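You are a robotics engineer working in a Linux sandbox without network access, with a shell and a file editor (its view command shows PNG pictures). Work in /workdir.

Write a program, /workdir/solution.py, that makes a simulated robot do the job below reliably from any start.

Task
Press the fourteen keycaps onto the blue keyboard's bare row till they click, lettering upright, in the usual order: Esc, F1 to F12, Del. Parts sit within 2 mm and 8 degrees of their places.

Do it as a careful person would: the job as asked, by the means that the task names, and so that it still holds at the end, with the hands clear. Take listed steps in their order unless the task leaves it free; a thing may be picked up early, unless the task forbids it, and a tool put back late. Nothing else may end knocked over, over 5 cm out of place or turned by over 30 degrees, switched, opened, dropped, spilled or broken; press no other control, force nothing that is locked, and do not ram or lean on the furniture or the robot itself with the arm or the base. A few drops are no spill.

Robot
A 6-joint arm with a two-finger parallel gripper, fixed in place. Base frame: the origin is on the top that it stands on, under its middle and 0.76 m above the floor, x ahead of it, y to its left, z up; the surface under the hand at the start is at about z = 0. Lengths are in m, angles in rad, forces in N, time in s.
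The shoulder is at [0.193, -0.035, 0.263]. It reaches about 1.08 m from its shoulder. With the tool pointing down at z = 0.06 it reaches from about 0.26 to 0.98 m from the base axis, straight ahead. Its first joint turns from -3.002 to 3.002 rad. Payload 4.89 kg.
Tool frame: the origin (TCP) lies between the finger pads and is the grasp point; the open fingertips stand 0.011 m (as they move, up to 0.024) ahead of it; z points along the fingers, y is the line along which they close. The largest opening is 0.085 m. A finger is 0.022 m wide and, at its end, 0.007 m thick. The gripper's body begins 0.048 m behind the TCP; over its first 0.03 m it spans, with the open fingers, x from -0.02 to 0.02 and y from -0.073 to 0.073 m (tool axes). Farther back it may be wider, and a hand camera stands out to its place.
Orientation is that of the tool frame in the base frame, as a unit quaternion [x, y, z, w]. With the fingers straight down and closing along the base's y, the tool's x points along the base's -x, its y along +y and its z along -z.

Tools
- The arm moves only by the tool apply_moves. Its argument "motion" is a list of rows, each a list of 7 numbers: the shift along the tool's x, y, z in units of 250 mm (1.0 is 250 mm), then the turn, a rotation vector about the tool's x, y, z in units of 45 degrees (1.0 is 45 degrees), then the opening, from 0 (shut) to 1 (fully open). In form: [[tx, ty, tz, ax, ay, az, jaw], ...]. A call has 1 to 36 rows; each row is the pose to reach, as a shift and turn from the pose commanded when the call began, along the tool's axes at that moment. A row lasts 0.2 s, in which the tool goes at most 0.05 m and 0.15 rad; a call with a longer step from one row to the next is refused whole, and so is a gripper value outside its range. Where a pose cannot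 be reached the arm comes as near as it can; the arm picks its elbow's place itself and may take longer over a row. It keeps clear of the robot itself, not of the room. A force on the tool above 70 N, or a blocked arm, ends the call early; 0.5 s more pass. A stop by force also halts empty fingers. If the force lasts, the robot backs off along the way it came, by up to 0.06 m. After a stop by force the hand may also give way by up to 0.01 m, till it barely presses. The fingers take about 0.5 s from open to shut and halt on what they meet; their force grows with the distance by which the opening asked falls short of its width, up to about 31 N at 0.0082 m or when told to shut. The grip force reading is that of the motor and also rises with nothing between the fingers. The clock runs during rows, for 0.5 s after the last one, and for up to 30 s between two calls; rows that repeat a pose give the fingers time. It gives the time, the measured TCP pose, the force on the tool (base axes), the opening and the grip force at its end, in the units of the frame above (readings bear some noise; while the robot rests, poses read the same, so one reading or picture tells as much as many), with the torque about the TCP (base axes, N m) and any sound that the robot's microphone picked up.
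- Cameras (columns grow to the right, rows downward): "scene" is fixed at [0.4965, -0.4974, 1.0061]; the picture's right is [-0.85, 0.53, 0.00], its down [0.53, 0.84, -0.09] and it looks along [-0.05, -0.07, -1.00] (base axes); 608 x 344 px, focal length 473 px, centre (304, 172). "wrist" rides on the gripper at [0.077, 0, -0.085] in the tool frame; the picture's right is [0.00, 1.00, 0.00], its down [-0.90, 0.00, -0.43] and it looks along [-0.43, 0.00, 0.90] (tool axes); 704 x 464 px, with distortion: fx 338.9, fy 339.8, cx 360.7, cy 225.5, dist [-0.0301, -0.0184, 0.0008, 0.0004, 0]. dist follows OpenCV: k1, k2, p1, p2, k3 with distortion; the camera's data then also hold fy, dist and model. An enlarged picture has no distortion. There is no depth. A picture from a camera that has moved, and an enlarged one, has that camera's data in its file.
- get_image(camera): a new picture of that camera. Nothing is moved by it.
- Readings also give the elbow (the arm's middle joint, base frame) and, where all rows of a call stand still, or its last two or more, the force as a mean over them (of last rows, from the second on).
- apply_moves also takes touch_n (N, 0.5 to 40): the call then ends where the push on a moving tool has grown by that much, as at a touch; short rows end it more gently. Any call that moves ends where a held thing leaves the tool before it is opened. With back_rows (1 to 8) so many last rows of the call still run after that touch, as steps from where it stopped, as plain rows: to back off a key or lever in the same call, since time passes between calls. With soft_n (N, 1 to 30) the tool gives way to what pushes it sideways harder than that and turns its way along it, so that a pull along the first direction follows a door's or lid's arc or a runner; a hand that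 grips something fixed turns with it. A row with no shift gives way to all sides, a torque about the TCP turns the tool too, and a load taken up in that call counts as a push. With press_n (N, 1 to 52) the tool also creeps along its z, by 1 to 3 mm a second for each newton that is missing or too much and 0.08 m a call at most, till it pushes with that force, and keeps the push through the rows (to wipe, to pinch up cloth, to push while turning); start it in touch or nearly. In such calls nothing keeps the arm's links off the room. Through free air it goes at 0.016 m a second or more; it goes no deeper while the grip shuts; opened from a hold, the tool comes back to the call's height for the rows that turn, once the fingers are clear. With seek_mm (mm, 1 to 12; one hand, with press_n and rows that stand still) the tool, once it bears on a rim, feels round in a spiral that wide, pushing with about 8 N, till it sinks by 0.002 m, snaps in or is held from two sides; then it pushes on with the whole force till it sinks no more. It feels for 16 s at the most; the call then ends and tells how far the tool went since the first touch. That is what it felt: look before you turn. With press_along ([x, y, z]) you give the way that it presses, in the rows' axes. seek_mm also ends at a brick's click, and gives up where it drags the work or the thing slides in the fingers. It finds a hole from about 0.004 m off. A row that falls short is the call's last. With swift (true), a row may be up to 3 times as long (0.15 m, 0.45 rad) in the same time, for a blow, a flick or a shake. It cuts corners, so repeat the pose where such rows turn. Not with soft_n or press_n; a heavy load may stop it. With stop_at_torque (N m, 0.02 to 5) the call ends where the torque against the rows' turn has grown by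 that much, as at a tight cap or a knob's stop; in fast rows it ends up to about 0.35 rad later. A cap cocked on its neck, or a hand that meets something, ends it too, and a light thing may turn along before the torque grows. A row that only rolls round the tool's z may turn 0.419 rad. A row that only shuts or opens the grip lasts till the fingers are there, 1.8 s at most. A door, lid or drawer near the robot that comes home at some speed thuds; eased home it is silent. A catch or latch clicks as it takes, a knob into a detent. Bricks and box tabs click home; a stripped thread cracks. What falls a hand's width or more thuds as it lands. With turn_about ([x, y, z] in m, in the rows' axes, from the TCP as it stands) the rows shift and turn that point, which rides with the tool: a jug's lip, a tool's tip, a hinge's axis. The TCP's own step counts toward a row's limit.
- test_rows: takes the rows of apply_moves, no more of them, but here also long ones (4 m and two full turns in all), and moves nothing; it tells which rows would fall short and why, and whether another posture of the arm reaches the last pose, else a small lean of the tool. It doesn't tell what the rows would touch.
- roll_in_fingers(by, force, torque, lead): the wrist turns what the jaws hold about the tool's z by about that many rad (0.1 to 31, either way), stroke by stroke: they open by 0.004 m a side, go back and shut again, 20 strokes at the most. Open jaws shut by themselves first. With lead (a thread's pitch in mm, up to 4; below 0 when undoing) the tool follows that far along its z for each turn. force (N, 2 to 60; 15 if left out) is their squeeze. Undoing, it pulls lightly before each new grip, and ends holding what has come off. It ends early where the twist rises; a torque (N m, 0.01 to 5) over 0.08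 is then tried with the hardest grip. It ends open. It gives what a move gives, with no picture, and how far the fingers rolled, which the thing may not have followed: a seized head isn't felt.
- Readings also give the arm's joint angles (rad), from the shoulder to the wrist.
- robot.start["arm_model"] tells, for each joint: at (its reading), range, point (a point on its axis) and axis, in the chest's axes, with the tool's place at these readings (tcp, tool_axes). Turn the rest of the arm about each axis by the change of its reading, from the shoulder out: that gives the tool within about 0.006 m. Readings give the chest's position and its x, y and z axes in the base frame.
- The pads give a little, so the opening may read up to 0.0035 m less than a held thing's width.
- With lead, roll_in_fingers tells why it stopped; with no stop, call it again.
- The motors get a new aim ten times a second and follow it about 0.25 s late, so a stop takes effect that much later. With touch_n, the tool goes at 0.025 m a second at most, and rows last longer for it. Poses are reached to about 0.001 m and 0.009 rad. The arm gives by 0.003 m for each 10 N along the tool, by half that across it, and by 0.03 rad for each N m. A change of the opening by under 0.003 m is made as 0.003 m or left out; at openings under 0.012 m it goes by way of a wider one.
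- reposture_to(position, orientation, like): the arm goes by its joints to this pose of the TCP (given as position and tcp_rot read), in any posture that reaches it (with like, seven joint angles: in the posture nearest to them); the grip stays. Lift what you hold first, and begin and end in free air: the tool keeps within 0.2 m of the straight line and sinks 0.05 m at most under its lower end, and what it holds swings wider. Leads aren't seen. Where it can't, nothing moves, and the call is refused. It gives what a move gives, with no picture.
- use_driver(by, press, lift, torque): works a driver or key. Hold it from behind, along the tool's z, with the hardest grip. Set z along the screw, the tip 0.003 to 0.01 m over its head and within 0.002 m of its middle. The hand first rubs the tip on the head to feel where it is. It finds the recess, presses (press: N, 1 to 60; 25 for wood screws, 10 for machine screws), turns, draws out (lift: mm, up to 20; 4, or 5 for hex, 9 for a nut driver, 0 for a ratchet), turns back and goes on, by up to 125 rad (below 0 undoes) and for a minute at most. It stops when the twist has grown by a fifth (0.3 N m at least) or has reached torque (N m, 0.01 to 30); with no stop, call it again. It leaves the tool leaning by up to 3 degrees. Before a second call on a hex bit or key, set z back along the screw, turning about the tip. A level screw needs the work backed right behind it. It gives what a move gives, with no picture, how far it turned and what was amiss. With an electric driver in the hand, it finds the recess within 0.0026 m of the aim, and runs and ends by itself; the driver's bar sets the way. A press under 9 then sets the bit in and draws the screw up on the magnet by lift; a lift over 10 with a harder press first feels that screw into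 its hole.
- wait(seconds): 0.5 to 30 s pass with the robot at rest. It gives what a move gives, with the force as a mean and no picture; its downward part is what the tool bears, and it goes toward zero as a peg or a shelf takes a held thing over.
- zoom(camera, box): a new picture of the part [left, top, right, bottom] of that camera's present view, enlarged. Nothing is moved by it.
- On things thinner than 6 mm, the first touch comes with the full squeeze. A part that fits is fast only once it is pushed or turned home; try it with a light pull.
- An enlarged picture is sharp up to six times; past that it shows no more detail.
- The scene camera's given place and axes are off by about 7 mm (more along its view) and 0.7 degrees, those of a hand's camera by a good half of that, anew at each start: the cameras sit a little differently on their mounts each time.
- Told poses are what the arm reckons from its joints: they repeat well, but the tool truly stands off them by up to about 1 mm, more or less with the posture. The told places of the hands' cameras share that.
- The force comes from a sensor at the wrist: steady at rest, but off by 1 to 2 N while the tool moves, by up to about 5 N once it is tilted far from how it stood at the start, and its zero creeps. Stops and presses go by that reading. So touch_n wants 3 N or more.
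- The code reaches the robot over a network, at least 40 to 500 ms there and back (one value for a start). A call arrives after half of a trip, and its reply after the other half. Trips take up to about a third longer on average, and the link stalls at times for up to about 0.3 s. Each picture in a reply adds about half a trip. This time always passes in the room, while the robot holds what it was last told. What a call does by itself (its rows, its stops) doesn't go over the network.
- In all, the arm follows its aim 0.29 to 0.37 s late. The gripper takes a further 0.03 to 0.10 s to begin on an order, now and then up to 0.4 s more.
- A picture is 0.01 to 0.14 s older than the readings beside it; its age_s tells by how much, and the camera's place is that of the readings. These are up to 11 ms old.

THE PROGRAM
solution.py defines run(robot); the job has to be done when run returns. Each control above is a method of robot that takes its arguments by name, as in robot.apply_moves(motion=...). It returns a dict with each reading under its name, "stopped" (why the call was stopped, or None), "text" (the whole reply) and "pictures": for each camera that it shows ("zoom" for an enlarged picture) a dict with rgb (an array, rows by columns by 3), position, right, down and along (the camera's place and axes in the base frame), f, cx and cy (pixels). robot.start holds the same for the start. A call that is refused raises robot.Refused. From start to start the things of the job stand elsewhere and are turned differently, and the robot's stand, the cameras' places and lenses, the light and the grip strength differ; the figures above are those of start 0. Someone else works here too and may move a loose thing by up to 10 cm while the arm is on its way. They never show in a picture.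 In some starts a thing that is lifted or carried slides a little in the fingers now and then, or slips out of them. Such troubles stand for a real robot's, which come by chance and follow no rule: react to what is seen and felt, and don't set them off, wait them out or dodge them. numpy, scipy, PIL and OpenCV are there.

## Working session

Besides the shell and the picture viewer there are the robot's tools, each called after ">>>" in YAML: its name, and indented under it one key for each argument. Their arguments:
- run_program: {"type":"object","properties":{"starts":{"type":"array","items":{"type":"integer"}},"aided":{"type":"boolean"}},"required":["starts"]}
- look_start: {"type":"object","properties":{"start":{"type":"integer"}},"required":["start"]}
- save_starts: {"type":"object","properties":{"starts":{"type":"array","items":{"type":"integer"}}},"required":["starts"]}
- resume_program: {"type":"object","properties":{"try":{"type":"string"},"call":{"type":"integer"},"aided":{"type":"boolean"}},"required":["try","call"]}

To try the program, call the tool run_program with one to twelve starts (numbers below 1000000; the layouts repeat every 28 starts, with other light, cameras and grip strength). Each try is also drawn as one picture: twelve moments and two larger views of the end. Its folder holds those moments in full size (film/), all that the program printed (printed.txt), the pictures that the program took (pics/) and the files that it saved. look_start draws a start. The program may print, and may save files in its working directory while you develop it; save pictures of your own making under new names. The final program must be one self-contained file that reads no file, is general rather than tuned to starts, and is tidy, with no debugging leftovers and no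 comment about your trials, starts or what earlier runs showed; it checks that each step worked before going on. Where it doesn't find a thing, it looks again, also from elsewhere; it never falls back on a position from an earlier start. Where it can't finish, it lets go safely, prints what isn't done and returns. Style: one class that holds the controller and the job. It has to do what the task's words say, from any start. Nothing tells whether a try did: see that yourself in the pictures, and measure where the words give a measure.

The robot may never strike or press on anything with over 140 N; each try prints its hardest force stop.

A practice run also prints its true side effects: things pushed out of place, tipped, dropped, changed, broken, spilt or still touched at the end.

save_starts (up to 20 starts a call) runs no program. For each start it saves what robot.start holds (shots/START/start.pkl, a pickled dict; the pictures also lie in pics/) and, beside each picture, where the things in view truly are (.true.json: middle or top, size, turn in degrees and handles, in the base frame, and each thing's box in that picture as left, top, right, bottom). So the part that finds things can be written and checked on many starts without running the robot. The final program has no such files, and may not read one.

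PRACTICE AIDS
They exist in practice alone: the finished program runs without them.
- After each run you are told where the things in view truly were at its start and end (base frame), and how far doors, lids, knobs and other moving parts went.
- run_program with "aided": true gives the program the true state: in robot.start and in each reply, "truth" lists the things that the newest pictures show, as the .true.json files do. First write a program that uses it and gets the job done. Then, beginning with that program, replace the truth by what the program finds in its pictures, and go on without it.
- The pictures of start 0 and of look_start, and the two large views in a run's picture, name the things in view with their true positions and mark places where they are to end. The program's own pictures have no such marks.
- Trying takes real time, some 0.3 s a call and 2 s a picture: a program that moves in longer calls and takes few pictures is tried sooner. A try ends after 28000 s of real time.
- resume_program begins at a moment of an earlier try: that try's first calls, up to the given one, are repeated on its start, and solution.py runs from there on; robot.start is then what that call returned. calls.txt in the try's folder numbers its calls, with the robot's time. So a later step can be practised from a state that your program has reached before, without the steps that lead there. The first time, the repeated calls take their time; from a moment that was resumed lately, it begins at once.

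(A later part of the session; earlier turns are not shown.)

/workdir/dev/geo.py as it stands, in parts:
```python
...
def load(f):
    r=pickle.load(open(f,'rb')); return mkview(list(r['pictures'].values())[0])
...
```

```bash
cd /workdir && ls -la . dev tmp runs | head -120 && cat dev/base.py dev/kin0.py
```

```text
.:
total 36
drwxr-xr-x  8 agent agent 4096 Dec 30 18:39 .
drwxr-xr-x 22 root  root  4096 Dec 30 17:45 ..
drwxr-xr-x  2 agent agent 4096 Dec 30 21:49 dev
drwxr-xr-x  2 agent agent 4096 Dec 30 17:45 pics
drwxr-xr-x 12 agent agent 4096 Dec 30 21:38 runs
drwxr-xr-x 42 agent agent 4096 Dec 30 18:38 shots
-rw-r--r--  1 agent agent 3358 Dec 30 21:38 solution.py
drwxr-xr-x  3 agent agent 4096 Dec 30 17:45 start0
drwxr-xr-x  2 agent agent 4096 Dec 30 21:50 tmp

dev:
total 56
drwxr-xr-x 2 agent agent 4096 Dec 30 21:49 .
drwxr-xr-x 8 agent agent 4096 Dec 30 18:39 ..
-rw-r--r-- 1 agent agent 3611 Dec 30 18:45 ba1.py
-rw-r--r-- 1 agent agent 1828 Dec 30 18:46 ba2.py
-rw-r--r-- 1 agent agent 1766 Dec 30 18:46 ba3.py
-rw-r--r-- 1 agent agent 2729 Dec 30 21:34 base.py
-rw-r--r-- 1 agent agent 1539 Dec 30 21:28 desk0.py
-rw-r--r-- 1 agent agent 2216 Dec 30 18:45 geo.py
-rw-r--r-- 1 agent agent  977 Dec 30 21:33 kin0.py
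-rw-r--r-- 1 agent agent   48 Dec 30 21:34 last.sh
-rw-r--r-- 1 agent agent 1194 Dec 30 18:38 mont.py
-rw-r--r-- 1 agent agent  812 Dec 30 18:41 tile.py
-rw-r--r-- 1 agent agent 1790 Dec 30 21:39 tmpl.py
-rw-r--r-- 1 agent agent 2593 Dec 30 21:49 tmpl2.py

runs:
total 48
drwxr-xr-x 12 agent agent 4096 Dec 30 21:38 .
drwxr-xr-x  8 agent agent 4096 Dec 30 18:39 ..
drwxr-xr-x  3 agent agent 4096 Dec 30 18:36 002_start1
drwxr-xr-x  4 agent agent 4096 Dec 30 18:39 004_start4
drwxr-xr-x  4 agent agent 4096 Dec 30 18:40 005_start4
drwxr-xr-x  4 agent agent 4096 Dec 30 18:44 006_start2
drwxr-xr-x  4 agent agent 4096 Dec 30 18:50 007_start2
drwxr-xr-x  4 agent agent 4096 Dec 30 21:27 008_start13
drwxr-xr-x  4 agent agent 4096 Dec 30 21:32 009_start2
drwxr-xr-x  4 agent agent 4096 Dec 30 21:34 010_start13
drwxr-xr-x  4 agent agent 4096 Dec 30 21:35 011_start13
drwxr-xr-x  4 agent agent 4096 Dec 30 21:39 012_start2

tmp:
total 21832
drwxr-xr-x 2 agent agent    4096 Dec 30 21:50 .
drwxr-xr-x 8 agent agent    4096 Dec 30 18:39 ..
-rw-r--r-- 1 agent agent  938645 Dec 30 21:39 a.png
-rw-r--r-- 1 agent agent 1732426 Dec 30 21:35 b.png
-rw-r--r-- 1 agent agent   32384 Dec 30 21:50 bitmaps.npy
-rw-r--r-- 1 agent agent 2715772 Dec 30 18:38 m0.png
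-rw-r--r-- 1 agent agent 2843862 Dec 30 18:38 m1.png
-rw-r--r-- 1 agent agent 2628229 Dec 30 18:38 m2.png
-rw-r--r-- 1 agent agent 2831363 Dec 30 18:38 m3.png
-rw-r--r-- 1 agent agent 8601728 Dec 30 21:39 tops.npy
-rw-r--r-- 1 agent agent     288 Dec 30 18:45 y2.npy
import pickle, os
import numpy as np, cv2
from scipy.spatial.transform import Rotation as Rot

def down(yaw, tilt=0.0):
    """tool x along yaw (base), z down, then leaned about tool y"""
    x=np.array([np.cos(yaw),np.sin(yaw),0]); z=np.array([0,0,-1.]); y=np.cross(z,x)
    return np.column_stack([x,y,z])@Rot.from_rotvec([0,tilt,0]).as_matrix()

class B:
    def __init__(s,robot):
        s.r=robot; s.n=0; s.log=[]; s.take(robot.start); s.jaw=min(1,s.last['grip_width']/0.085)
    def take(s,rep):
        s.last=rep; s.p=np.array(rep['position'],float); s.R=Rot.from_quat(rep['tcp_rot']).as_matrix(); return rep
    def rows(s,p,R,jaw,step=0.045,astep=0.14,hold=0):
        d=s.R.T@(np.array(p)-s.p); rv=Rot.from_matrix(s.R.T@R).as_rotvec()
        n=max(1,int(np.ceil(max(np.linalg.norm(d)/step,np.linalg.norm(rv)/astep))))
        rows=[[*(d*k/n/0.25),*(rv*k/n/(np.pi/4)),jaw] for k in range(1,n+1)]
        return [[float(v) for v in r] for r in rows+[rows[-1]]*hold]
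    def go(s,p,R=None,w=None,step=0.045,hold=0,say=False,**k):
        if R is None: R=s.R
        if w is not None: s.jaw=w/0.085
        rep=s.take(s.r.apply_moves(motion=s.rows(p,R,s.jaw,step,hold=hold),**k))
        if say: print(rep['text'])
        print('go',np.round(p,4),'err mm',np.round((s.p-p)*1e3,2),'rad',np.round(Rot.from_matrix(s.R@R.T).as_rotvec(),4),'F',rep['force'],'w',rep['grip_width'],rep['grip_force'],rep['stopped'],list(rep.get('pictures',{})),rep.get('sound'),'t',rep['time'])
        return rep
    def keep(s,name,rep):
        with open(f'{s.n:03d}_{name}.pkl','wb') as f: pickle.dump(rep,f)
        s.n+=1; return rep
    def pic(s,name,cam='wrist'): return s.keep(name,s.r.get_image(camera=cam))
    def zoom(s,name,box,cam='wrist'): return s.keep(name,s.r.zoom(camera=cam,box=[int(np.clip(b,0,m)) for b,m in zip(box,[704,464]*2 if cam=='wrist' else [608,344]*2)]))
    def exact(s,p,R=None,w=None,n=2):
        if R is None: R=s.R
        s.go(p,R,w=w,hold=1)
        for i in range(n):
            if np.linalg.norm(s.p-p)<0.00015: break
            s.go(p,R,hold=1)
    def rel(s,d,w=None,n=1,hold=0,**k):
        if w is not None: s.jaw=w/0.085
        d=s.R.T@np.array(d,float); rows=[[*map(float,d*(i+1)/n/0.25),0,0,0,s.jaw] for i in range(n)]
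        rep=s.take(s.r.apply_moves(motion=rows+[rows[-1]]*hold,**k))
        extra={k:v for k,v in rep.items() if k not in('stopped','text','truth','pictures','time','position','tcp_rot','force','ft_torque','grip_width','grip_force','joint angles','elbow','chest position','chest axes','joints allow a turn about the tool\'s z of')}
        print('rel',np.round(s.p*1e3,1),'F',rep['force'],'w',rep['grip_width'],rep['grip_force'],rep['stopped'],extra)
        return rep
def fk(m,q):
    """points of the joints and the tool pose, chest frame"""
    R=np.eye(3); t=np.zeros(3); pts=[]
    for p,a,d in zip(m['point'],m['axis'],np.array(q)-m['at']):
        p=np.array(p); pts.append(R@p+t); Q=Rot.from_rotvec(np.array(a)*d).as_matrix()
        t=t+R@(p-Q@p); R=R@Q
    return np.array(pts),R@m['tcp']+t,R@np.array(m['tool_axes']).T
def ik(p,R):
    W=np.array(p)-0.2421*R[:,2]-[0.06,0,0.263]; rho=np.hypot(*W[:2])
    if rho<0.14: return None
    q0=np.arctan2(W[1],W[0])-np.arcsin(0.134/rho); e=np.array([np.cos(q0),np.sin(q0),0]); l=np.array([-e[1],e[0],0])
    a=np.cross(R[:,2],l); a/=np.linalg.norm(a); P=W-0.1*a; r,h=P@e,P[2]
    c=(r*r+h*h-.425**2-.3922**2)/(2*.425*.3922)
    if abs(c)>1: return None
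    q3=np.arccos(c); q1=np.arctan2(r,h)-np.arctan2(.3922*np.sin(q3),.425+.3922*c)
    return np.array([q0,q1,0,q3,q1+q3-np.arctan2(-a[2],a@e),np.arctan2(R[:,2]@np.cross(l,a),R[:,2]@l),np.arctan2(R[:,2]@np.cross(-a,R[:,0]),-a@R[:,0])]),r,h
```

```bash
cd /workdir && cat dev/geo.py dev/desk0.py dev/tmpl2.py dev/tile.py dev/last.sh
```

```text
import pickle, glob, numpy as np, cv2
from types import SimpleNamespace as NS
from scipy.spatial.transform import Rotation as Rot
from scipy.optimize import least_squares
from scipy import ndimage as ndi
def rv(v): return Rot.from_rotvec(v).as_matrix()
def rz(a): return rv([0,0,a])
def mkview(p):
    R=np.column_stack([p['right'],p['down'],p['along']]); u,_,vt=np.linalg.svd(R)
    return NS(img=np.asarray(p['rgb'],np.float32),C=np.array(p['position'],float),R=u@vt,f=np.array([p['f'],p.get('fy',p['f'])]),c=np.array([p['cx'],p['cy']]),dist=p.get('dist'))
def load(f):
    r=pickle.load(open(f,'rb')); return mkview(list(r['pictures'].values())[0])
OFF=[-0.5]
def project(v,P,he=np.zeros(6)):
    q=((np.asarray(P)-v.C)@v.R-he[:3])@rv(he[3:]); xy=q[...,:2]/q[...,2:]
    if v.dist is not None:
        k1,k2,p1,p2,k3=v.dist; x,y=xy[...,0],xy[...,1]; r=x*x+y*y; g=1+r*(k1+r*(k2+r*k3))
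        xy=np.stack([x*g+2*p1*x*y+p2*(r+2*x*x),y*g+p1*(r+2*y*y)+2*p2*x*y],-1)
    return xy*v.f+v.c+OFF[0]
def sample(img,px):
    s=px.shape[:-1]; p=px.reshape(1,-1,2).astype(np.float32) if px.ndim==2 else px.astype(np.float32)
    return cv2.remap(img,p[...,0],p[...,1],cv2.INTER_LINEAR,borderMode=cv2.BORDER_REPLICATE).reshape(*s,-1)
def find_edges(img,px,nrm,reach):
    t=np.arange(-reach-3,reach+3.01,0.5); tan=nrm[:,::-1]*[1,-1]
    prof=np.mean([sample(img,px[:,None]+t[None,:,None]*nrm[:,None]+k*tan[:,None]) for k in(-2,-1,0,1,2)],0)
    g=np.linalg.norm(ndi.gaussian_filter1d(prof,2.0,axis=1,order=1),axis=2)*2
    i=np.argmax(g[:,6:-6],1)+6; r=np.arange(len(px)); a,b,c=g[r,i-1],g[r,i],g[r,i+1]
    ok=(b>=a)&(b>=c)
    d=t[i]+0.25*(a-c)/np.minimum(a-2*b+c,-1e-6)
    return d,b*ok
def frustum(b,t,z0,z1):
    s=np.array([[-1,-1],[1,-1],[1,1],[-1,1]])
    return np.vstack([np.c_[s*np.array(b)/2,[z0]*4],np.c_[s*np.array(t)/2,[z1]*4]])
FACES=[(3,2,1,0),(4,5,6,7),(0,1,5,4),(1,2,6,5),(2,3,7,6),(3,0,4,7)]
EDGES={}
for fi,F in enumerate(FACES):
    for k in range(4): EDGES.setdefault(tuple(sorted((F[k],F[(k+1)%4]))),[]).append(fi)
def visible(V,C):
    f=[]
    for F in FACES:
        n=np.cross(V[F[1]]-V[F[0]],V[F[2]]-V[F[1]]); d=C-V[F[0]]; f.append(n@d/np.linalg.norm(n)/np.linalg.norm(d))
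    return np.array(f)
import sys; sys.path.insert(0,'/workdir/dev')
from geo import *
import json
np.set_printoptions(precision=3,suppress=True,linewidth=150)
def hit(v,px,z):
    d=np.c_[(np.array(px,float)+.5-v.c)/v.f,np.ones(len(px))]@v.R.T; return v.C+d*((z-v.C[2])/d[:,2:])
ims=[]
for s in range(28):
    d=pickle.load(open(f'shots/{s}/start.pkl','rb')); v=mkview(d['pictures']['scene'])
    t=json.load(open(f'shots/{s}/pics/000_scene.true.json'))['things']
    kb=[x for x in t if 'keyboard' in x['name']][0]; z=kb['foot_top_z'][0]
    c=np.array([x['centre'] for x in t if x['name']=='keycap'])
    I=cv2.GaussianBlur(v.img,(0,0),1); r,g,b=I[...,0],I[...,1],I[...,2]
    m=((r>1.13*g)&(r<1.6*g)&(g>1.25*b)&(r>45)).astype(np.uint8); m=cv2.morphologyEx(m,cv2.MORPH_OPEN,np.ones((3,3)))
    n,l,st,_=cv2.connectedComponentsWithStats(m); k=1+st[1:,4].argmax(); yy,xx=np.nonzero(l==k)
    P=hit(v,np.c_[xx,yy],z)[:,:2]; rect=cv2.minAreaRect(P.astype(np.float32)); B=cv2.boxPoints(rect)
    o=[]
    for i in range(4):
        e=B[(i+1)%4]-B[i]; n_=np.array([e[1],-e[0]])/np.linalg.norm(e); n_*=np.sign(n_@(B[i]-rect[0]))
        o.append((round(np.degrees(np.arctan2(n_[1],n_[0]))),round(float(n_@B[i]),3),round(float((n_@B[i]-c[:,:2]@n_).min()),3)))
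    far=np.sort(np.linalg.norm(c[:,:2]-[.06,0],axis=1))[-3:]
    print(s,np.round(rect[1],2),o,far)
    if s==0: print('baseboard',hit(v,[[184,240],[172,320]],-0.76), 'edge',hit(v,[[117,215],[165,20]],z))
    if s==12: print('baseboard',hit(v,[[78,330],[78,342]],-0.76), 'edge',hit(v,[[27,325],[60,10]],z))
import sys; sys.path.insert(0,'/workdir/dev')
from geo import *
np.set_printoptions(precision=3,suppress=True,linewidth=170)
D='runs/012_start2/'; he=np.load('tmp/y2.npy')[:6]
caps=pickle.load(open(glob.glob(D+'*truth.pkl')[0],'rb'))
vs=[(k,load(glob.glob(D+f'*cap{k:02d}_{j}.pkl')[0])) for k in range(14) for j in range(2)]
def model(z,i):
    g=z[:8]; y=z[8+4*i:12+4*i]; k=vs[i][0]
    V=np.vstack([frustum([g[0]]*2,[g[1]]*2,0,g[2]),frustum(g[3:5],g[3:5],0,g[2])[4:]+[0,g[5],0]])
    return V@rz(y[3]).T+[y[0],y[1],caps[k]['foot_top_z'][0]+y[2]+g[6]]
z=np.r_[.0182,.0143,.0116,.0071,.0012,-.0045,0,0,np.ravel([[*caps[k]['centre'][:2],0,np.radians(caps[k]['yaw'])] for k,_ in vs])]
for reach in(1.2,.7,.4,.3,.3):
    O=[]
    for i,(k,v) in enumerate(vs):
        V=model(z,i); px=project(v,V,he); sc=v.f[0]/np.linalg.norm(V[0]-v.C)/1e3
        f=visible(V,v.C); E=[e for e,fs in EDGES.items() if (f[fs[0]]>0)!=(f[fs[1]]>0) or (1 in fs and min(f[fs])>0.1 and reach<.5)]+([(8,9),(9,10),(10,11),(11,8)] if reach<.5 else [])
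        a=np.repeat([e[0] for e in E],7); b=np.repeat([e[1] for e in E],7); t=np.tile(np.linspace(.2,.8,7),len(E))[:,None]
        p=px[a]*(1-t)+px[b]*t; n=(px[b]-px[a])[:,::-1]*[1,-1]; n/=np.linalg.norm(n,axis=1)[:,None]
        d,s=find_edges(v.img,p,n,max(1.5,round(reach*sc))); ok=s>2; O.append((a[ok],b[ok],t[ok],(p+d[:,None]*n)[ok],n[ok]))
    z0=z.copy()
    def res(z):
        o=[]
        for i,(a,b,t,q,n) in enumerate(O):
            M=model(z,i); o.append(((project(vs[i][1],M[a]*(1-t)+M[b]*t,he)-q)*n).sum(1)/0.4)
        return np.concatenate(o+[z[10::4]/2e-4,(z[:8]-z0[:8])/1e-3,[z[6]/3e-5]])
    r=least_squares(res,z,loss='cauchy',x_scale=1e-3,max_nfev=10); z=r.x
    print(z[:7]*1e3,np.median(abs(r.fun))*.4)
print(z[10::4]*1e3)
# lettering: 48 x 28 cells of 0.28 mm -> bitmaps
S=0.00028; out=[]; ims=[]
for k in range(14):
    acc=[]
    for i in(2*k,2*k+1):
        y=z[8+4*i:12+4*i]; X,Y=np.meshgrid((np.arange(48*4)-95.5)*S/4,(95.5-np.arange(48*4))*S/4)
        P=np.stack([X,Y,0*X],-1)@rz(y[3]).T+model(z,i)[4:8].mean(0); v=vs[i][1]
        g=sample(v.img,project(v,P,he))[...,1]; g=cv2.resize(g,(48,48),interpolation=cv2.INTER_AREA)
        bg=cv2.blur(cv2.dilate(cv2.blur(g,(3,3)),np.ones((9,9))),(9,9)); g=g/bg; lo=np.percentile(g[6:30],5); acc.append((g-lo)/(1-lo))
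    m=np.mean(acc,0)<0.5; out.append(m)
out=np.array(out); print('rows',np.nonzero(out.any((0,2)))[0],'cols',np.nonzero(out.any((0,1)))[0])
np.save('tmp/bitmaps.npy',out)
print('\n'.join(''.join('#' if c else '.' for c in np.r_[out[6][r],out[10][r]]) for r in range(5,44,2)))
import sys, cv2, numpy as np
def tile(ims,cols,W=704,H=464):
    out=[]
    for im in ims:
        s=min(W/im.shape[1],H/im.shape[0]); im=cv2.resize(im,None,fx=s,fy=s,interpolation=cv2.INTER_AREA if s<1 else cv2.INTER_CUBIC)
        c=np.zeros((H,W,3),np.uint8); 
        if im.ndim==2: im=cv2.cvtColor(im,cv2.COLOR_GRAY2BGR)
        c[:min(H,im.shape[0]),:min(W,im.shape[1])]=im[:H,:W]; out.append(c)
    while len(out)%cols: out.append(np.zeros((H,W,3),np.uint8))
    return np.vstack([np.hstack(out[i:i+cols]) for i in range(0,len(out),cols)])
if __name__=='__main__':
    cols=int(sys.argv[2]); W=int(sys.argv[3]); ims=[]
    for f in sys.argv[4:]:
        im=cv2.imread(f); cv2.putText(im,f.split('/')[-1],(4,16),0,0.5,(0,255,255),1); ims.append(im)
    cv2.imwrite(sys.argv[1],tile(ims,cols,W,W*464//704))
ls -d /workdir/runs/* | tail -${1:-1} | head -1
```

View /workdir/tmp/m0.png

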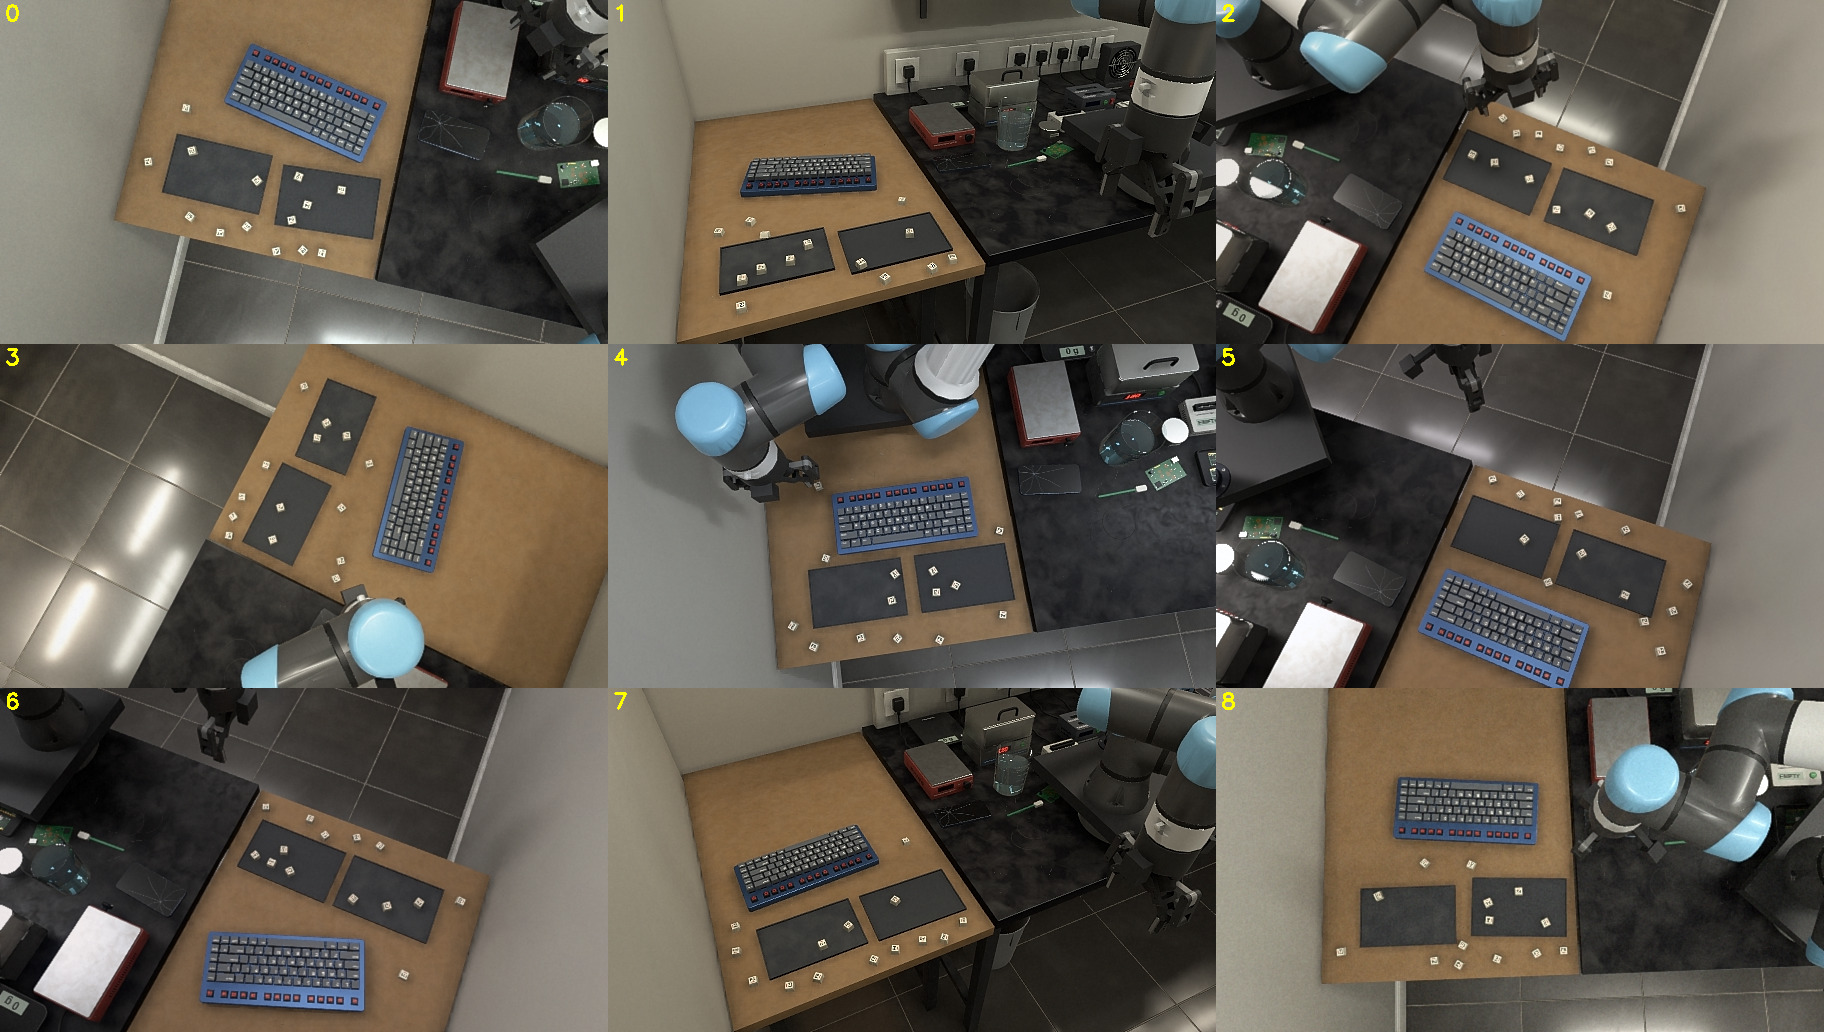

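```bash
cd /workdir && cat dev/ba1.py dev/ba3.py dev/tmpl.py; ls runs/006_start2 runs/007_start2 runs/012_start2 | tr '\n' ' '; python3 -c "
import pickle
d=pickle.load(open('shots/0/start.pkl','rb'))
print(d.keys()); print(d['arm_model']); print({k:(v if k!='rgb' else v.shape) for k,v in d['pictures']['wrist'].items()}); print(d['text'])
"; head -c 1500 shots/0/pics/000_scene.true.json
```

```text
import sys; sys.path.insert(0,'/workdir/dev')
from geo import *
np.set_printoptions(precision=3,suppress=True,linewidth=150)
D='runs/006_start2/'
U=np.array([-7.5,-6,-5,-4,-3,-1.5,-.5,.5,1.5,3,4,5,6,7.5])*.01905
vs=[load(f) for f in sorted(glob.glob(D+'*_kb?z.pkl')+glob.glob(D+'*_st?z.pkl')+glob.glob(D+'*_kb?.pkl')+glob.glob(D+'*_st?.pkl'))]
def blobs(v):
    I=v.img; m=(I[...,0]>1.45*I[...,1]+8)&(I[...,0]>1.45*I[...,2]+8)&(I[...,2]>0.75*I[...,1])
    n,l,st,c=cv2.connectedComponentsWithStats(m.astype(np.uint8)); s=v.f[0]/0.25/1e3
    H,W=m.shape
    k=[i for i in range(1,n) if st[i,4]>12*s*s and st[i,0]>0 and st[i,1]>0 and st[i,0]+st[i,2]<W and st[i,1]+st[i,3]<H]; return c[k]
x=np.r_[np.zeros(6),0.652,0.291,0.0045,np.radians(43)]
def stems(x): return np.c_[U,0*U+0.053,0*U]@rz(x[9]).T+x[6:9]
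obs=[]
for v in vs:
    b=blobs(v); p=project(v,stems(x)); d=np.linalg.norm(b[:,None]-p[None],axis=2); j=d.argmin(1); ok=d.min(1)<v.f[0]*0.04
    obs.append((b[ok],j[ok]))
def res(x): return np.concatenate([((project(v,stems(x)[j],x[:6])-b)/v.f[0]*200).ravel() for v,(b,j) in zip(vs,obs)])
r=least_squares(res,x,loss='soft_l1',f_scale=0.3,x_scale=1e-3); x=r.x; print([len(o[1]) for o in obs],x[:3]*1e3,np.degrees(x[3:6]),x[6:9]*1e3,np.degrees(x[9]),r.fun.std())
# edge BA : geometry g = plate w,d ; housing base, top, z0, z1 ; gap shifts
g0=np.array([7.2,5.6,15.2,11.6,-6,-0.2,19.05,1.5,1.5,0])*1e-3
vz=[v for v in vs if v.f[0]>1000]; vall=vs
def model(y,i):
    g=y[10:20]; k=np.array([0,1,2,3,4,5,6,7,8,9,10,11,12,13.]); 
    uu=np.array([-6-g[7]*1e3+0,-6,-5,-4,-3,-1.5,-.5,.5,1.5,3,4,5,6,6+g[7]*1e3])
    uu[:5]-=g[8]*1e3-1.5; uu[9:]+=g[8]*1e3-1.5
    o=np.array([uu[i]*g[6],0.053,0]); H=frustum([g[2]]*2,[g[3]]*2,g[4],g[5]); P=frustum(g[:2],g[:2],-1e-4,0)
    return (np.vstack([H,P[4:]])+o)@rz(y[9]).T+y[6:9]
y=np.r_[x,g0]; y[8]-=0.0007
for it,reach in enumerate([0.8,0.5,0.3,0.3,0.25]):
    O=[]
    for vi,v in enumerate(vall):
        for i in range(14):
            V=model(y,i); px=project(v,V,y[:6]); H,W=v.img.shape[:2]
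            if px.min()<8 or px[:,0].max()>W-8 or px[:,1].max()>H-8: continue
            sc=v.f[0]/np.linalg.norm(V[0]-v.C)/1e3
            f=visible(V,v.C); E=[e for e,fs in EDGES.items() if (f[fs[0]]>0)!=(f[fs[1]]>0) or (1 in fs and sc>5 and min(f[fs])>0.15)]+[(8,9),(9,10),(10,11),(11,8)]
            a=np.repeat([e[0] for e in E],5); b=np.repeat([e[1] for e in E],5); t=np.tile(np.linspace(.1,.9,5),len(E))[:,None]
            p=px[a]*(1-t)+px[b]*t; n=(px[b]-px[a])[:,::-1]*[1,-1]; n/=np.linalg.norm(n,axis=1)[:,None]
            d,s=find_edges(v.img,p,n,max(1.5,round(reach*sc))); ok=s>2
            O.append((vi,i,a[ok],b[ok],t[ok],(p+d[:,None]*n)[ok],n[ok],sc))
    def res(z):
        y=z[:20]; OFF[0]=-0.5+y[19]*1e3; out=[]; M=[model(y,i) for i in range(14)]
        for vi,i,a,b,t,q,n,sc in O:
            P=M[i][a]*(1-t)+M[i][b]*t
            out.append(((project(vall[vi],P+z[20+3*(vi//2):23+3*(vi//2)],y[:6])-q)*n).sum(1)/0.4)
        return np.concatenate(out+[z[20:]/1e-4*3])
    z=np.r_[y,np.zeros(30)] if it==0 else z
    r=least_squares(res,z,loss='cauchy',x_scale=1e-3,max_nfev=8); z=r.x; y=z[:20]
    print(y[:3]*1e3,np.degrees(y[3:6]),y[6:9]*1e3,np.degrees(y[9]),y[10:]*1e3,np.median(abs(r.fun))*0.4)
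print(z[20:].reshape(-1,3)*1e3)
np.save('tmp/y2.npy',y)
ims=[]
for v in vz:
    im=v.img[...,::-1].astype(np.uint8).copy()
    for vi,i,a,b,t,q,n,sc in O:
        if vall[vi] is v:
            for p in q: cv2.circle(im,(int(round(p[0])),int(round(p[1]))),1,(0,255,0),-1)
    ims.append(im)
from tile import tile
cv2.imwrite('tmp/a.png',tile(ims[:4],2))
import sys; sys.path.insert(0,'/workdir/dev')
from geo import *
from tile import tile
np.set_printoptions(precision=3,suppress=True,linewidth=150)
D='runs/006_start2/'
he=np.load('tmp/y2.npy')[:6]
fs=sorted(glob.glob(D+'*_cap?z.pkl'))
ims=[]
for fn in fs:
  v=load(fn)
  for free in (0,1):
    def model(y):
        g=y[6:]*free+[.0143,.0143,.0116,.0182]; return frustum([.0182,g[3]],g[:2],-g[2],0)@(rv([*y[4:6]*0,0])@rz(y[3])).T+y[:3]
    y=np.array([0.4102,0.3507,-0.005,np.radians(165),0,0,0,0,0,0])
    for reach in(1.5,1,.5,.3,.3):
        V=model(y); px=project(v,V,he); sc=v.f[0]/np.linalg.norm(V[0]-v.C)/1e3
        f=visible(V,v.C); E=[e for e,fs in EDGES.items() if (f[fs[0]]>0)!=(f[fs[1]]>0) or (1 in fs and min(f[fs])>0.1)]
        a=np.repeat([e[0] for e in E],9); b=np.repeat([e[1] for e in E],9); t=np.tile(np.linspace(.15,.85,9),len(E))[:,None]
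        p=px[a]*(1-t)+px[b]*t; n=(px[b]-px[a])[:,::-1]*[1,-1]; n/=np.linalg.norm(n,axis=1)[:,None]
        d,s=find_edges(v.img,p,n,max(1.5,round(reach*sc))); q=p+d[:,None]*n
        def res(y):
            M=model(y); return np.r_[((project(v,M[a]*(1-t)+M[b]*t,he)-q)*n).sum(1)/0.4*(s>2),y[4:]/3e-4]
        r=least_squares(res,y,loss='cauchy',x_scale=1e-3); y=r.x
    print(y[:3]*1e3,np.round(np.degrees(y[3]),2),y[6:]*1e3,np.median(abs(r.fun))*.4, v.C)
    if not free:
      print('   ',dict(zip(E,np.round(np.median(r.fun[:-6].reshape(-1,9),1)*.4,1).tolist())))
      im=cv2.resize(v.img[...,::-1].astype(np.uint8),None,fx=2,fy=2,interpolation=cv2.INTER_CUBIC)
      for pp in p: cv2.circle(im,(int(round(pp[0]*2+.5)),int(round(pp[1]*2+.5))),2,(0,255,0),-1)
      c=px.mean(0).astype(int)*2; ims.append(im[max(0,c[1]-330):c[1]+330,c[0]-330:c[0]+330])
cv2.imwrite('tmp/a.png',tile(ims[:2],2,660,660))
import sys; sys.path.insert(0,'/workdir/dev')
from geo import *
from tile import tile
np.set_printoptions(precision=2,suppress=True,linewidth=170)
D='/workdir/runs/012_start2/'; he=np.load('tmp/y2.npy')[:6]
caps=pickle.load(open(glob.glob(D+'*truth.pkl')[0],'rb')); ims=[]; T=[]
for k,t in enumerate(caps):
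  tt=[]
  for j in range(2):
    v=load(glob.glob(D+f'*cap{k:02d}_{j}.pkl')[0])
    def model(y): return frustum([.0182]*2,[.0143]*2,-.0116,0)@rz(y[3]).T+y[:3]
    y=np.array([*t['centre'][:2],t['foot_top_z'][1]-.0004,np.radians(t['yaw'])]); z0=y[2]
    for reach in(1.2,.8,.5,.3,.3):
        V=model(y); px=project(v,V,he); sc=v.f[0]/np.linalg.norm(V[0]-v.C)/1e3
        f=visible(V,v.C); E=[e for e,fs in EDGES.items() if (f[fs[0]]>0)!=(f[fs[1]]>0) or (1 in fs and min(f[fs])>0.1 and reach<1)]
        a=np.repeat([e[0] for e in E],9); b=np.repeat([e[1] for e in E],9); s_=np.tile(np.linspace(.15,.85,9),len(E))[:,None]
        p=px[a]*(1-s_)+px[b]*s_; n=(px[b]-px[a])[:,::-1]*[1,-1]; n/=np.linalg.norm(n,axis=1)[:,None]
        d,s=find_edges(v.img,p,n,max(1.5,round(reach*sc))); q=p+d[:,None]*n
        def res(y):
            M=model(y); return np.r_[((project(v,M[a]*(1-s_)+M[b]*s_,he)-q)*n).sum(1)/0.4*(s>2),(y[2]-z0)/5e-4]
        r=least_squares(res,y,loss='cauchy',x_scale=1e-3); y=r.x
    print(k,(y[:3]-[*t['centre'][:2],z0])*1e3,round(np.degrees(y[3])-t['yaw'],1),round(np.median(abs(r.fun))*.4,2),end=' | ')
    g=(np.arange(160)-79.5)*1e-4; X,Y=np.meshgrid(g,-g); P=np.stack([X,Y,0*X],-1)@rz(y[3]).T+y[:3]
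    tt.append(sample(v.img,project(v,P,he))); im=tt[-1][...,::-1].astype(np.uint8).copy(); cv2.putText(im,str(k),(2,12),0,.45,(0,255,255)); ims.append(im)
  print(); T.append(tt)
np.save('tmp/tops.npy',np.array(T)); cv2.imwrite('tmp/a.png',tile(ims,10,160,160))
runs/006_start2: 000_kb0_mv.pkl 001_kb0.pkl 002_kb0z.pkl 003_st0_mv.pkl 004_st0.pkl 005_st0z.pkl 006_kb1_mv.pkl 007_kb1.pkl 008_kb1z.pkl 009_st1_mv.pkl 010_st1.pkl 011_st1z.pkl 012_kb2_mv.pkl 013_kb2.pkl 014_kb2z.pkl 015_st2_mv.pkl 016_st2.pkl 017_st2z.pkl 018_kb3_mv.pkl 019_kb3.pkl 020_kb3z.pkl 021_st3_mv.pkl 022_st3.pkl 023_st3z.pkl 024_kb4_mv.pkl 025_kb4.pkl 026_kb4z.pkl 027_st4_mv.pkl 028_st4.pkl 029_st4z.pkl 030_cap0_mv.pkl 031_cap0.pkl 032_cap0z.pkl 033_cap1_mv.pkl 034_cap1.pkl 035_cap1z.pkl 036_cap2_mv.pkl 037_cap2.pkl 038_cap2z.pkl 039_cap3_mv.pkl 040_cap3.pkl 041_cap3z.pkl 042_cap4_mv.pkl 043_cap4.pkl 044_cap4z.pkl 045_cap5_mv.pkl 046_cap5.pkl 047_cap5z.pkl 048_fing_mv.pkl 049_fing.pkl 050_fing_mv.pkl 051_fing.pkl 052_fing_mv.pkl 053_fing.pkl 054_fing_mv.pkl 055_fing.pkl 056_fing_mv.pkl 057_fing.pkl 058_fing_mv.pkl 059_fing.pkl 060_fingz.pkl 061_sc.pkl calls.txt film film.png pics printed.txt solution.py  runs/007_start2: 000_pre.pkl 001_held.pkl 002_held2.pkl 003_over.pkl 004_over.pkl 005_down.pkl 006_down.pkl 007_down.pkl 008_down.pkl 009_rel.pkl 010_after.pkl calls.txt film film.png pics printed.txt solution.py  runs/012_start2: 000_truth.pkl 001_cap00_0.pkl 002_cap00_1.pkl 003_cap01_0.pkl 004_cap01_1.pkl 005_cap02_0.pkl 006_cap02_1.pkl 007_cap03_0.pkl 008_cap03_1.pkl 009_cap04_0.pkl 010_cap04_1.pkl 011_cap05_0.pkl 012_cap05_1.pkl 013_cap06_0.pkl 014_cap06_1.pkl 015_cap07_0.pkl 016_cap07_1.pkl 017_cap08_0.pkl 018_cap08_1.pkl 019_cap09_0.pkl 020_cap09_1.pkl 021_cap10_0.pkl 022_cap10_1.pkl 023_cap11_0.pkl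 024_cap11_1.pkl 025_cap12_0.pkl 026_cap12_1.pkl 027_cap13_0.pkl 028_cap13_1.pkl calls.txt film film.png pics printed.txt solution.py dict_keys(['stopped', 'text', 'time', 'position', 'tcp_rot', 'force', 'ft_torque', 'grip_width', 'grip_force', 'joint angles', 'elbow', 'chest position', 'chest axes', 'pictures', 'arm_model'])
{'at': [-1.82945, 0.09879, 0.0, 1.84534, 1.94395, 1.57062, -1.82841], 'range': [[-2.96706, 2.96706], [-1.65806, 1.95477], [0.0, 0.0], [0.03491, 2.86234], [-1.15192, 4.76475], [-2.96706, 2.96706], [-3.05433, 3.05433]], 'point': [[0.06, 0.0, 0.0], [0.1934, -0.0353, 0.0], [0.1934, -0.0353, 0.0], [0.056, -0.0423, 0.423], [-0.0373, -0.3952, 0.28], [0.0855, -0.4277, 0.28], [0.0599, -0.5243, 0.1799]], 'axis': [[0.0, 0.0, 1.0], [0.9667, -0.2558, 0.0], [0.0, 0.0, 0.0], [0.9667, -0.2558, 0.0], [-0.9667, 0.2558, 0.0], [0.2558, 0.9667, 0.0002], [0.0002, 0.0002, -1.0]], 'slides': [False, False, False, False, False, False, False], 'tcp': [0.0599, -0.5243, 0.0379], 'tool_axes': [[-1.0, 0.0011, -0.0002], [0.0011, 1.0, 0.0002], [0.0002, 0.0002, -1.0]]}
{'position': array([-0.0172, -0.5239,  0.3851]), 'right': array([7.e-04, 1.e+00, 0.e+00]), 'down': array([ 9.028e-01, -7.000e-04,  4.301e-01]), 'along': array([ 4.301e-01, -3.000e-04, -9.028e-01]), 'f': 338.9, 'cx': 360.7, 'cy': 225.5, 'fy': 339.8, 'dist': array([-0.0301, -0.0184,  0.0008,  0.0004,  0.    ]), 'model': 'radial', 'age_s': 0.078, 'rgb': (464, 704, 3)}
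time: 0.0
position: [0.0598, -0.5242, 0.3008]
tcp_rot: [0.001, 1.0, 0.0, 0.0]
force: [0.0, 0.0, 0.0]
ft_torque: [0.0, 0.0, 0.0]
grip_width: 0.0851
grip_force: 0.0
joint angles: [-1.829, 0.099, 0.0, 1.845, 1.944, 1.571, -1.829]
elbow: [0.056, -0.0421, 0.6861]
chest position: [0.0002, 0.0, 0.2631]
chest axes: [[1.0, 0.0, 0.0], [0.0, 1.0, 0.0], [0.0, 0.0, 1.0]]
{"time_s": 0.0, "things": [{"name": "blue keyboard", "centre": [0.36, -0.698, -0.003], "size": [0.326, 0.144, 0.033], "yaw": 124.0, "tilt": 0, "foot_top_z": [-0.02, 0.013], "box": [224, 44, 387, 163]}, {"name": "keycap", "centre": [0.503, -0.407, -0.014], "size": [0.018, 0.018, 0.012], "yaw": 44.0, "tilt": 0, "foot_top_z": [-0.02, -0.008], "box": [317, 247, 327, 258]}, {"name": "keycap", "centre": [0.715, -0.77, -0.014], "size": [0.018, 0.018, 0.012], "yaw": -113.0, "tilt": 0, "foot_top_z": [-0.02, -0.008], "box": [144, 157, 154, 167]}, {"name": "keycap", "centre": [0.535, -0.434, -0.014], "size": [0.018, 0.018, 0.012], "yaw": 16.0, "tilt": 0, "foot_top_z": [-0.02, -0.008], "box": [297, 244, 309, 255]}, {"name": "keycap", "centre": [0.539, -0.611, -0.01], "size": [0.018, 0.018, 0.012], "yaw": -83.0, "tilt": 0, "foot_top_z": [-0.016, -0.004], "box": [252, 175, 263, 186]}, {"name": "keycap", "centre": [0.623, -0.74, -0.01], "size": [0.018, 0.018, 0.012], "yaw": -17.0, "tilt": 0, "foot_top_z": [-0.016, -0.004], "box": [188, 146, 198, 156]}, {"name": "keycap", "centre": [0.583, -0.462, -0.014], "size": [0.018, 0.018, 0.012], "yaw": 70.0, "tilt": 0, "foot_top_z": [-0.02, -0.008], "box": [272, 246, 281, 256]}, {"name": "keycap", "centre": [0.476, -0.51, -0.01], "size": [0.018, 0.018, 0.012], "yaw": -47.0, "tilt": 0, "foot_top_z": [-0.016, -0.004], "box": [302, 200, 312, 210]}, {"name": "keycap", "centre": [0.663, -0.559, -0.014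], "size": [0.018, 0.018, 0.012], "yaw": -40.0, "tilt":
```

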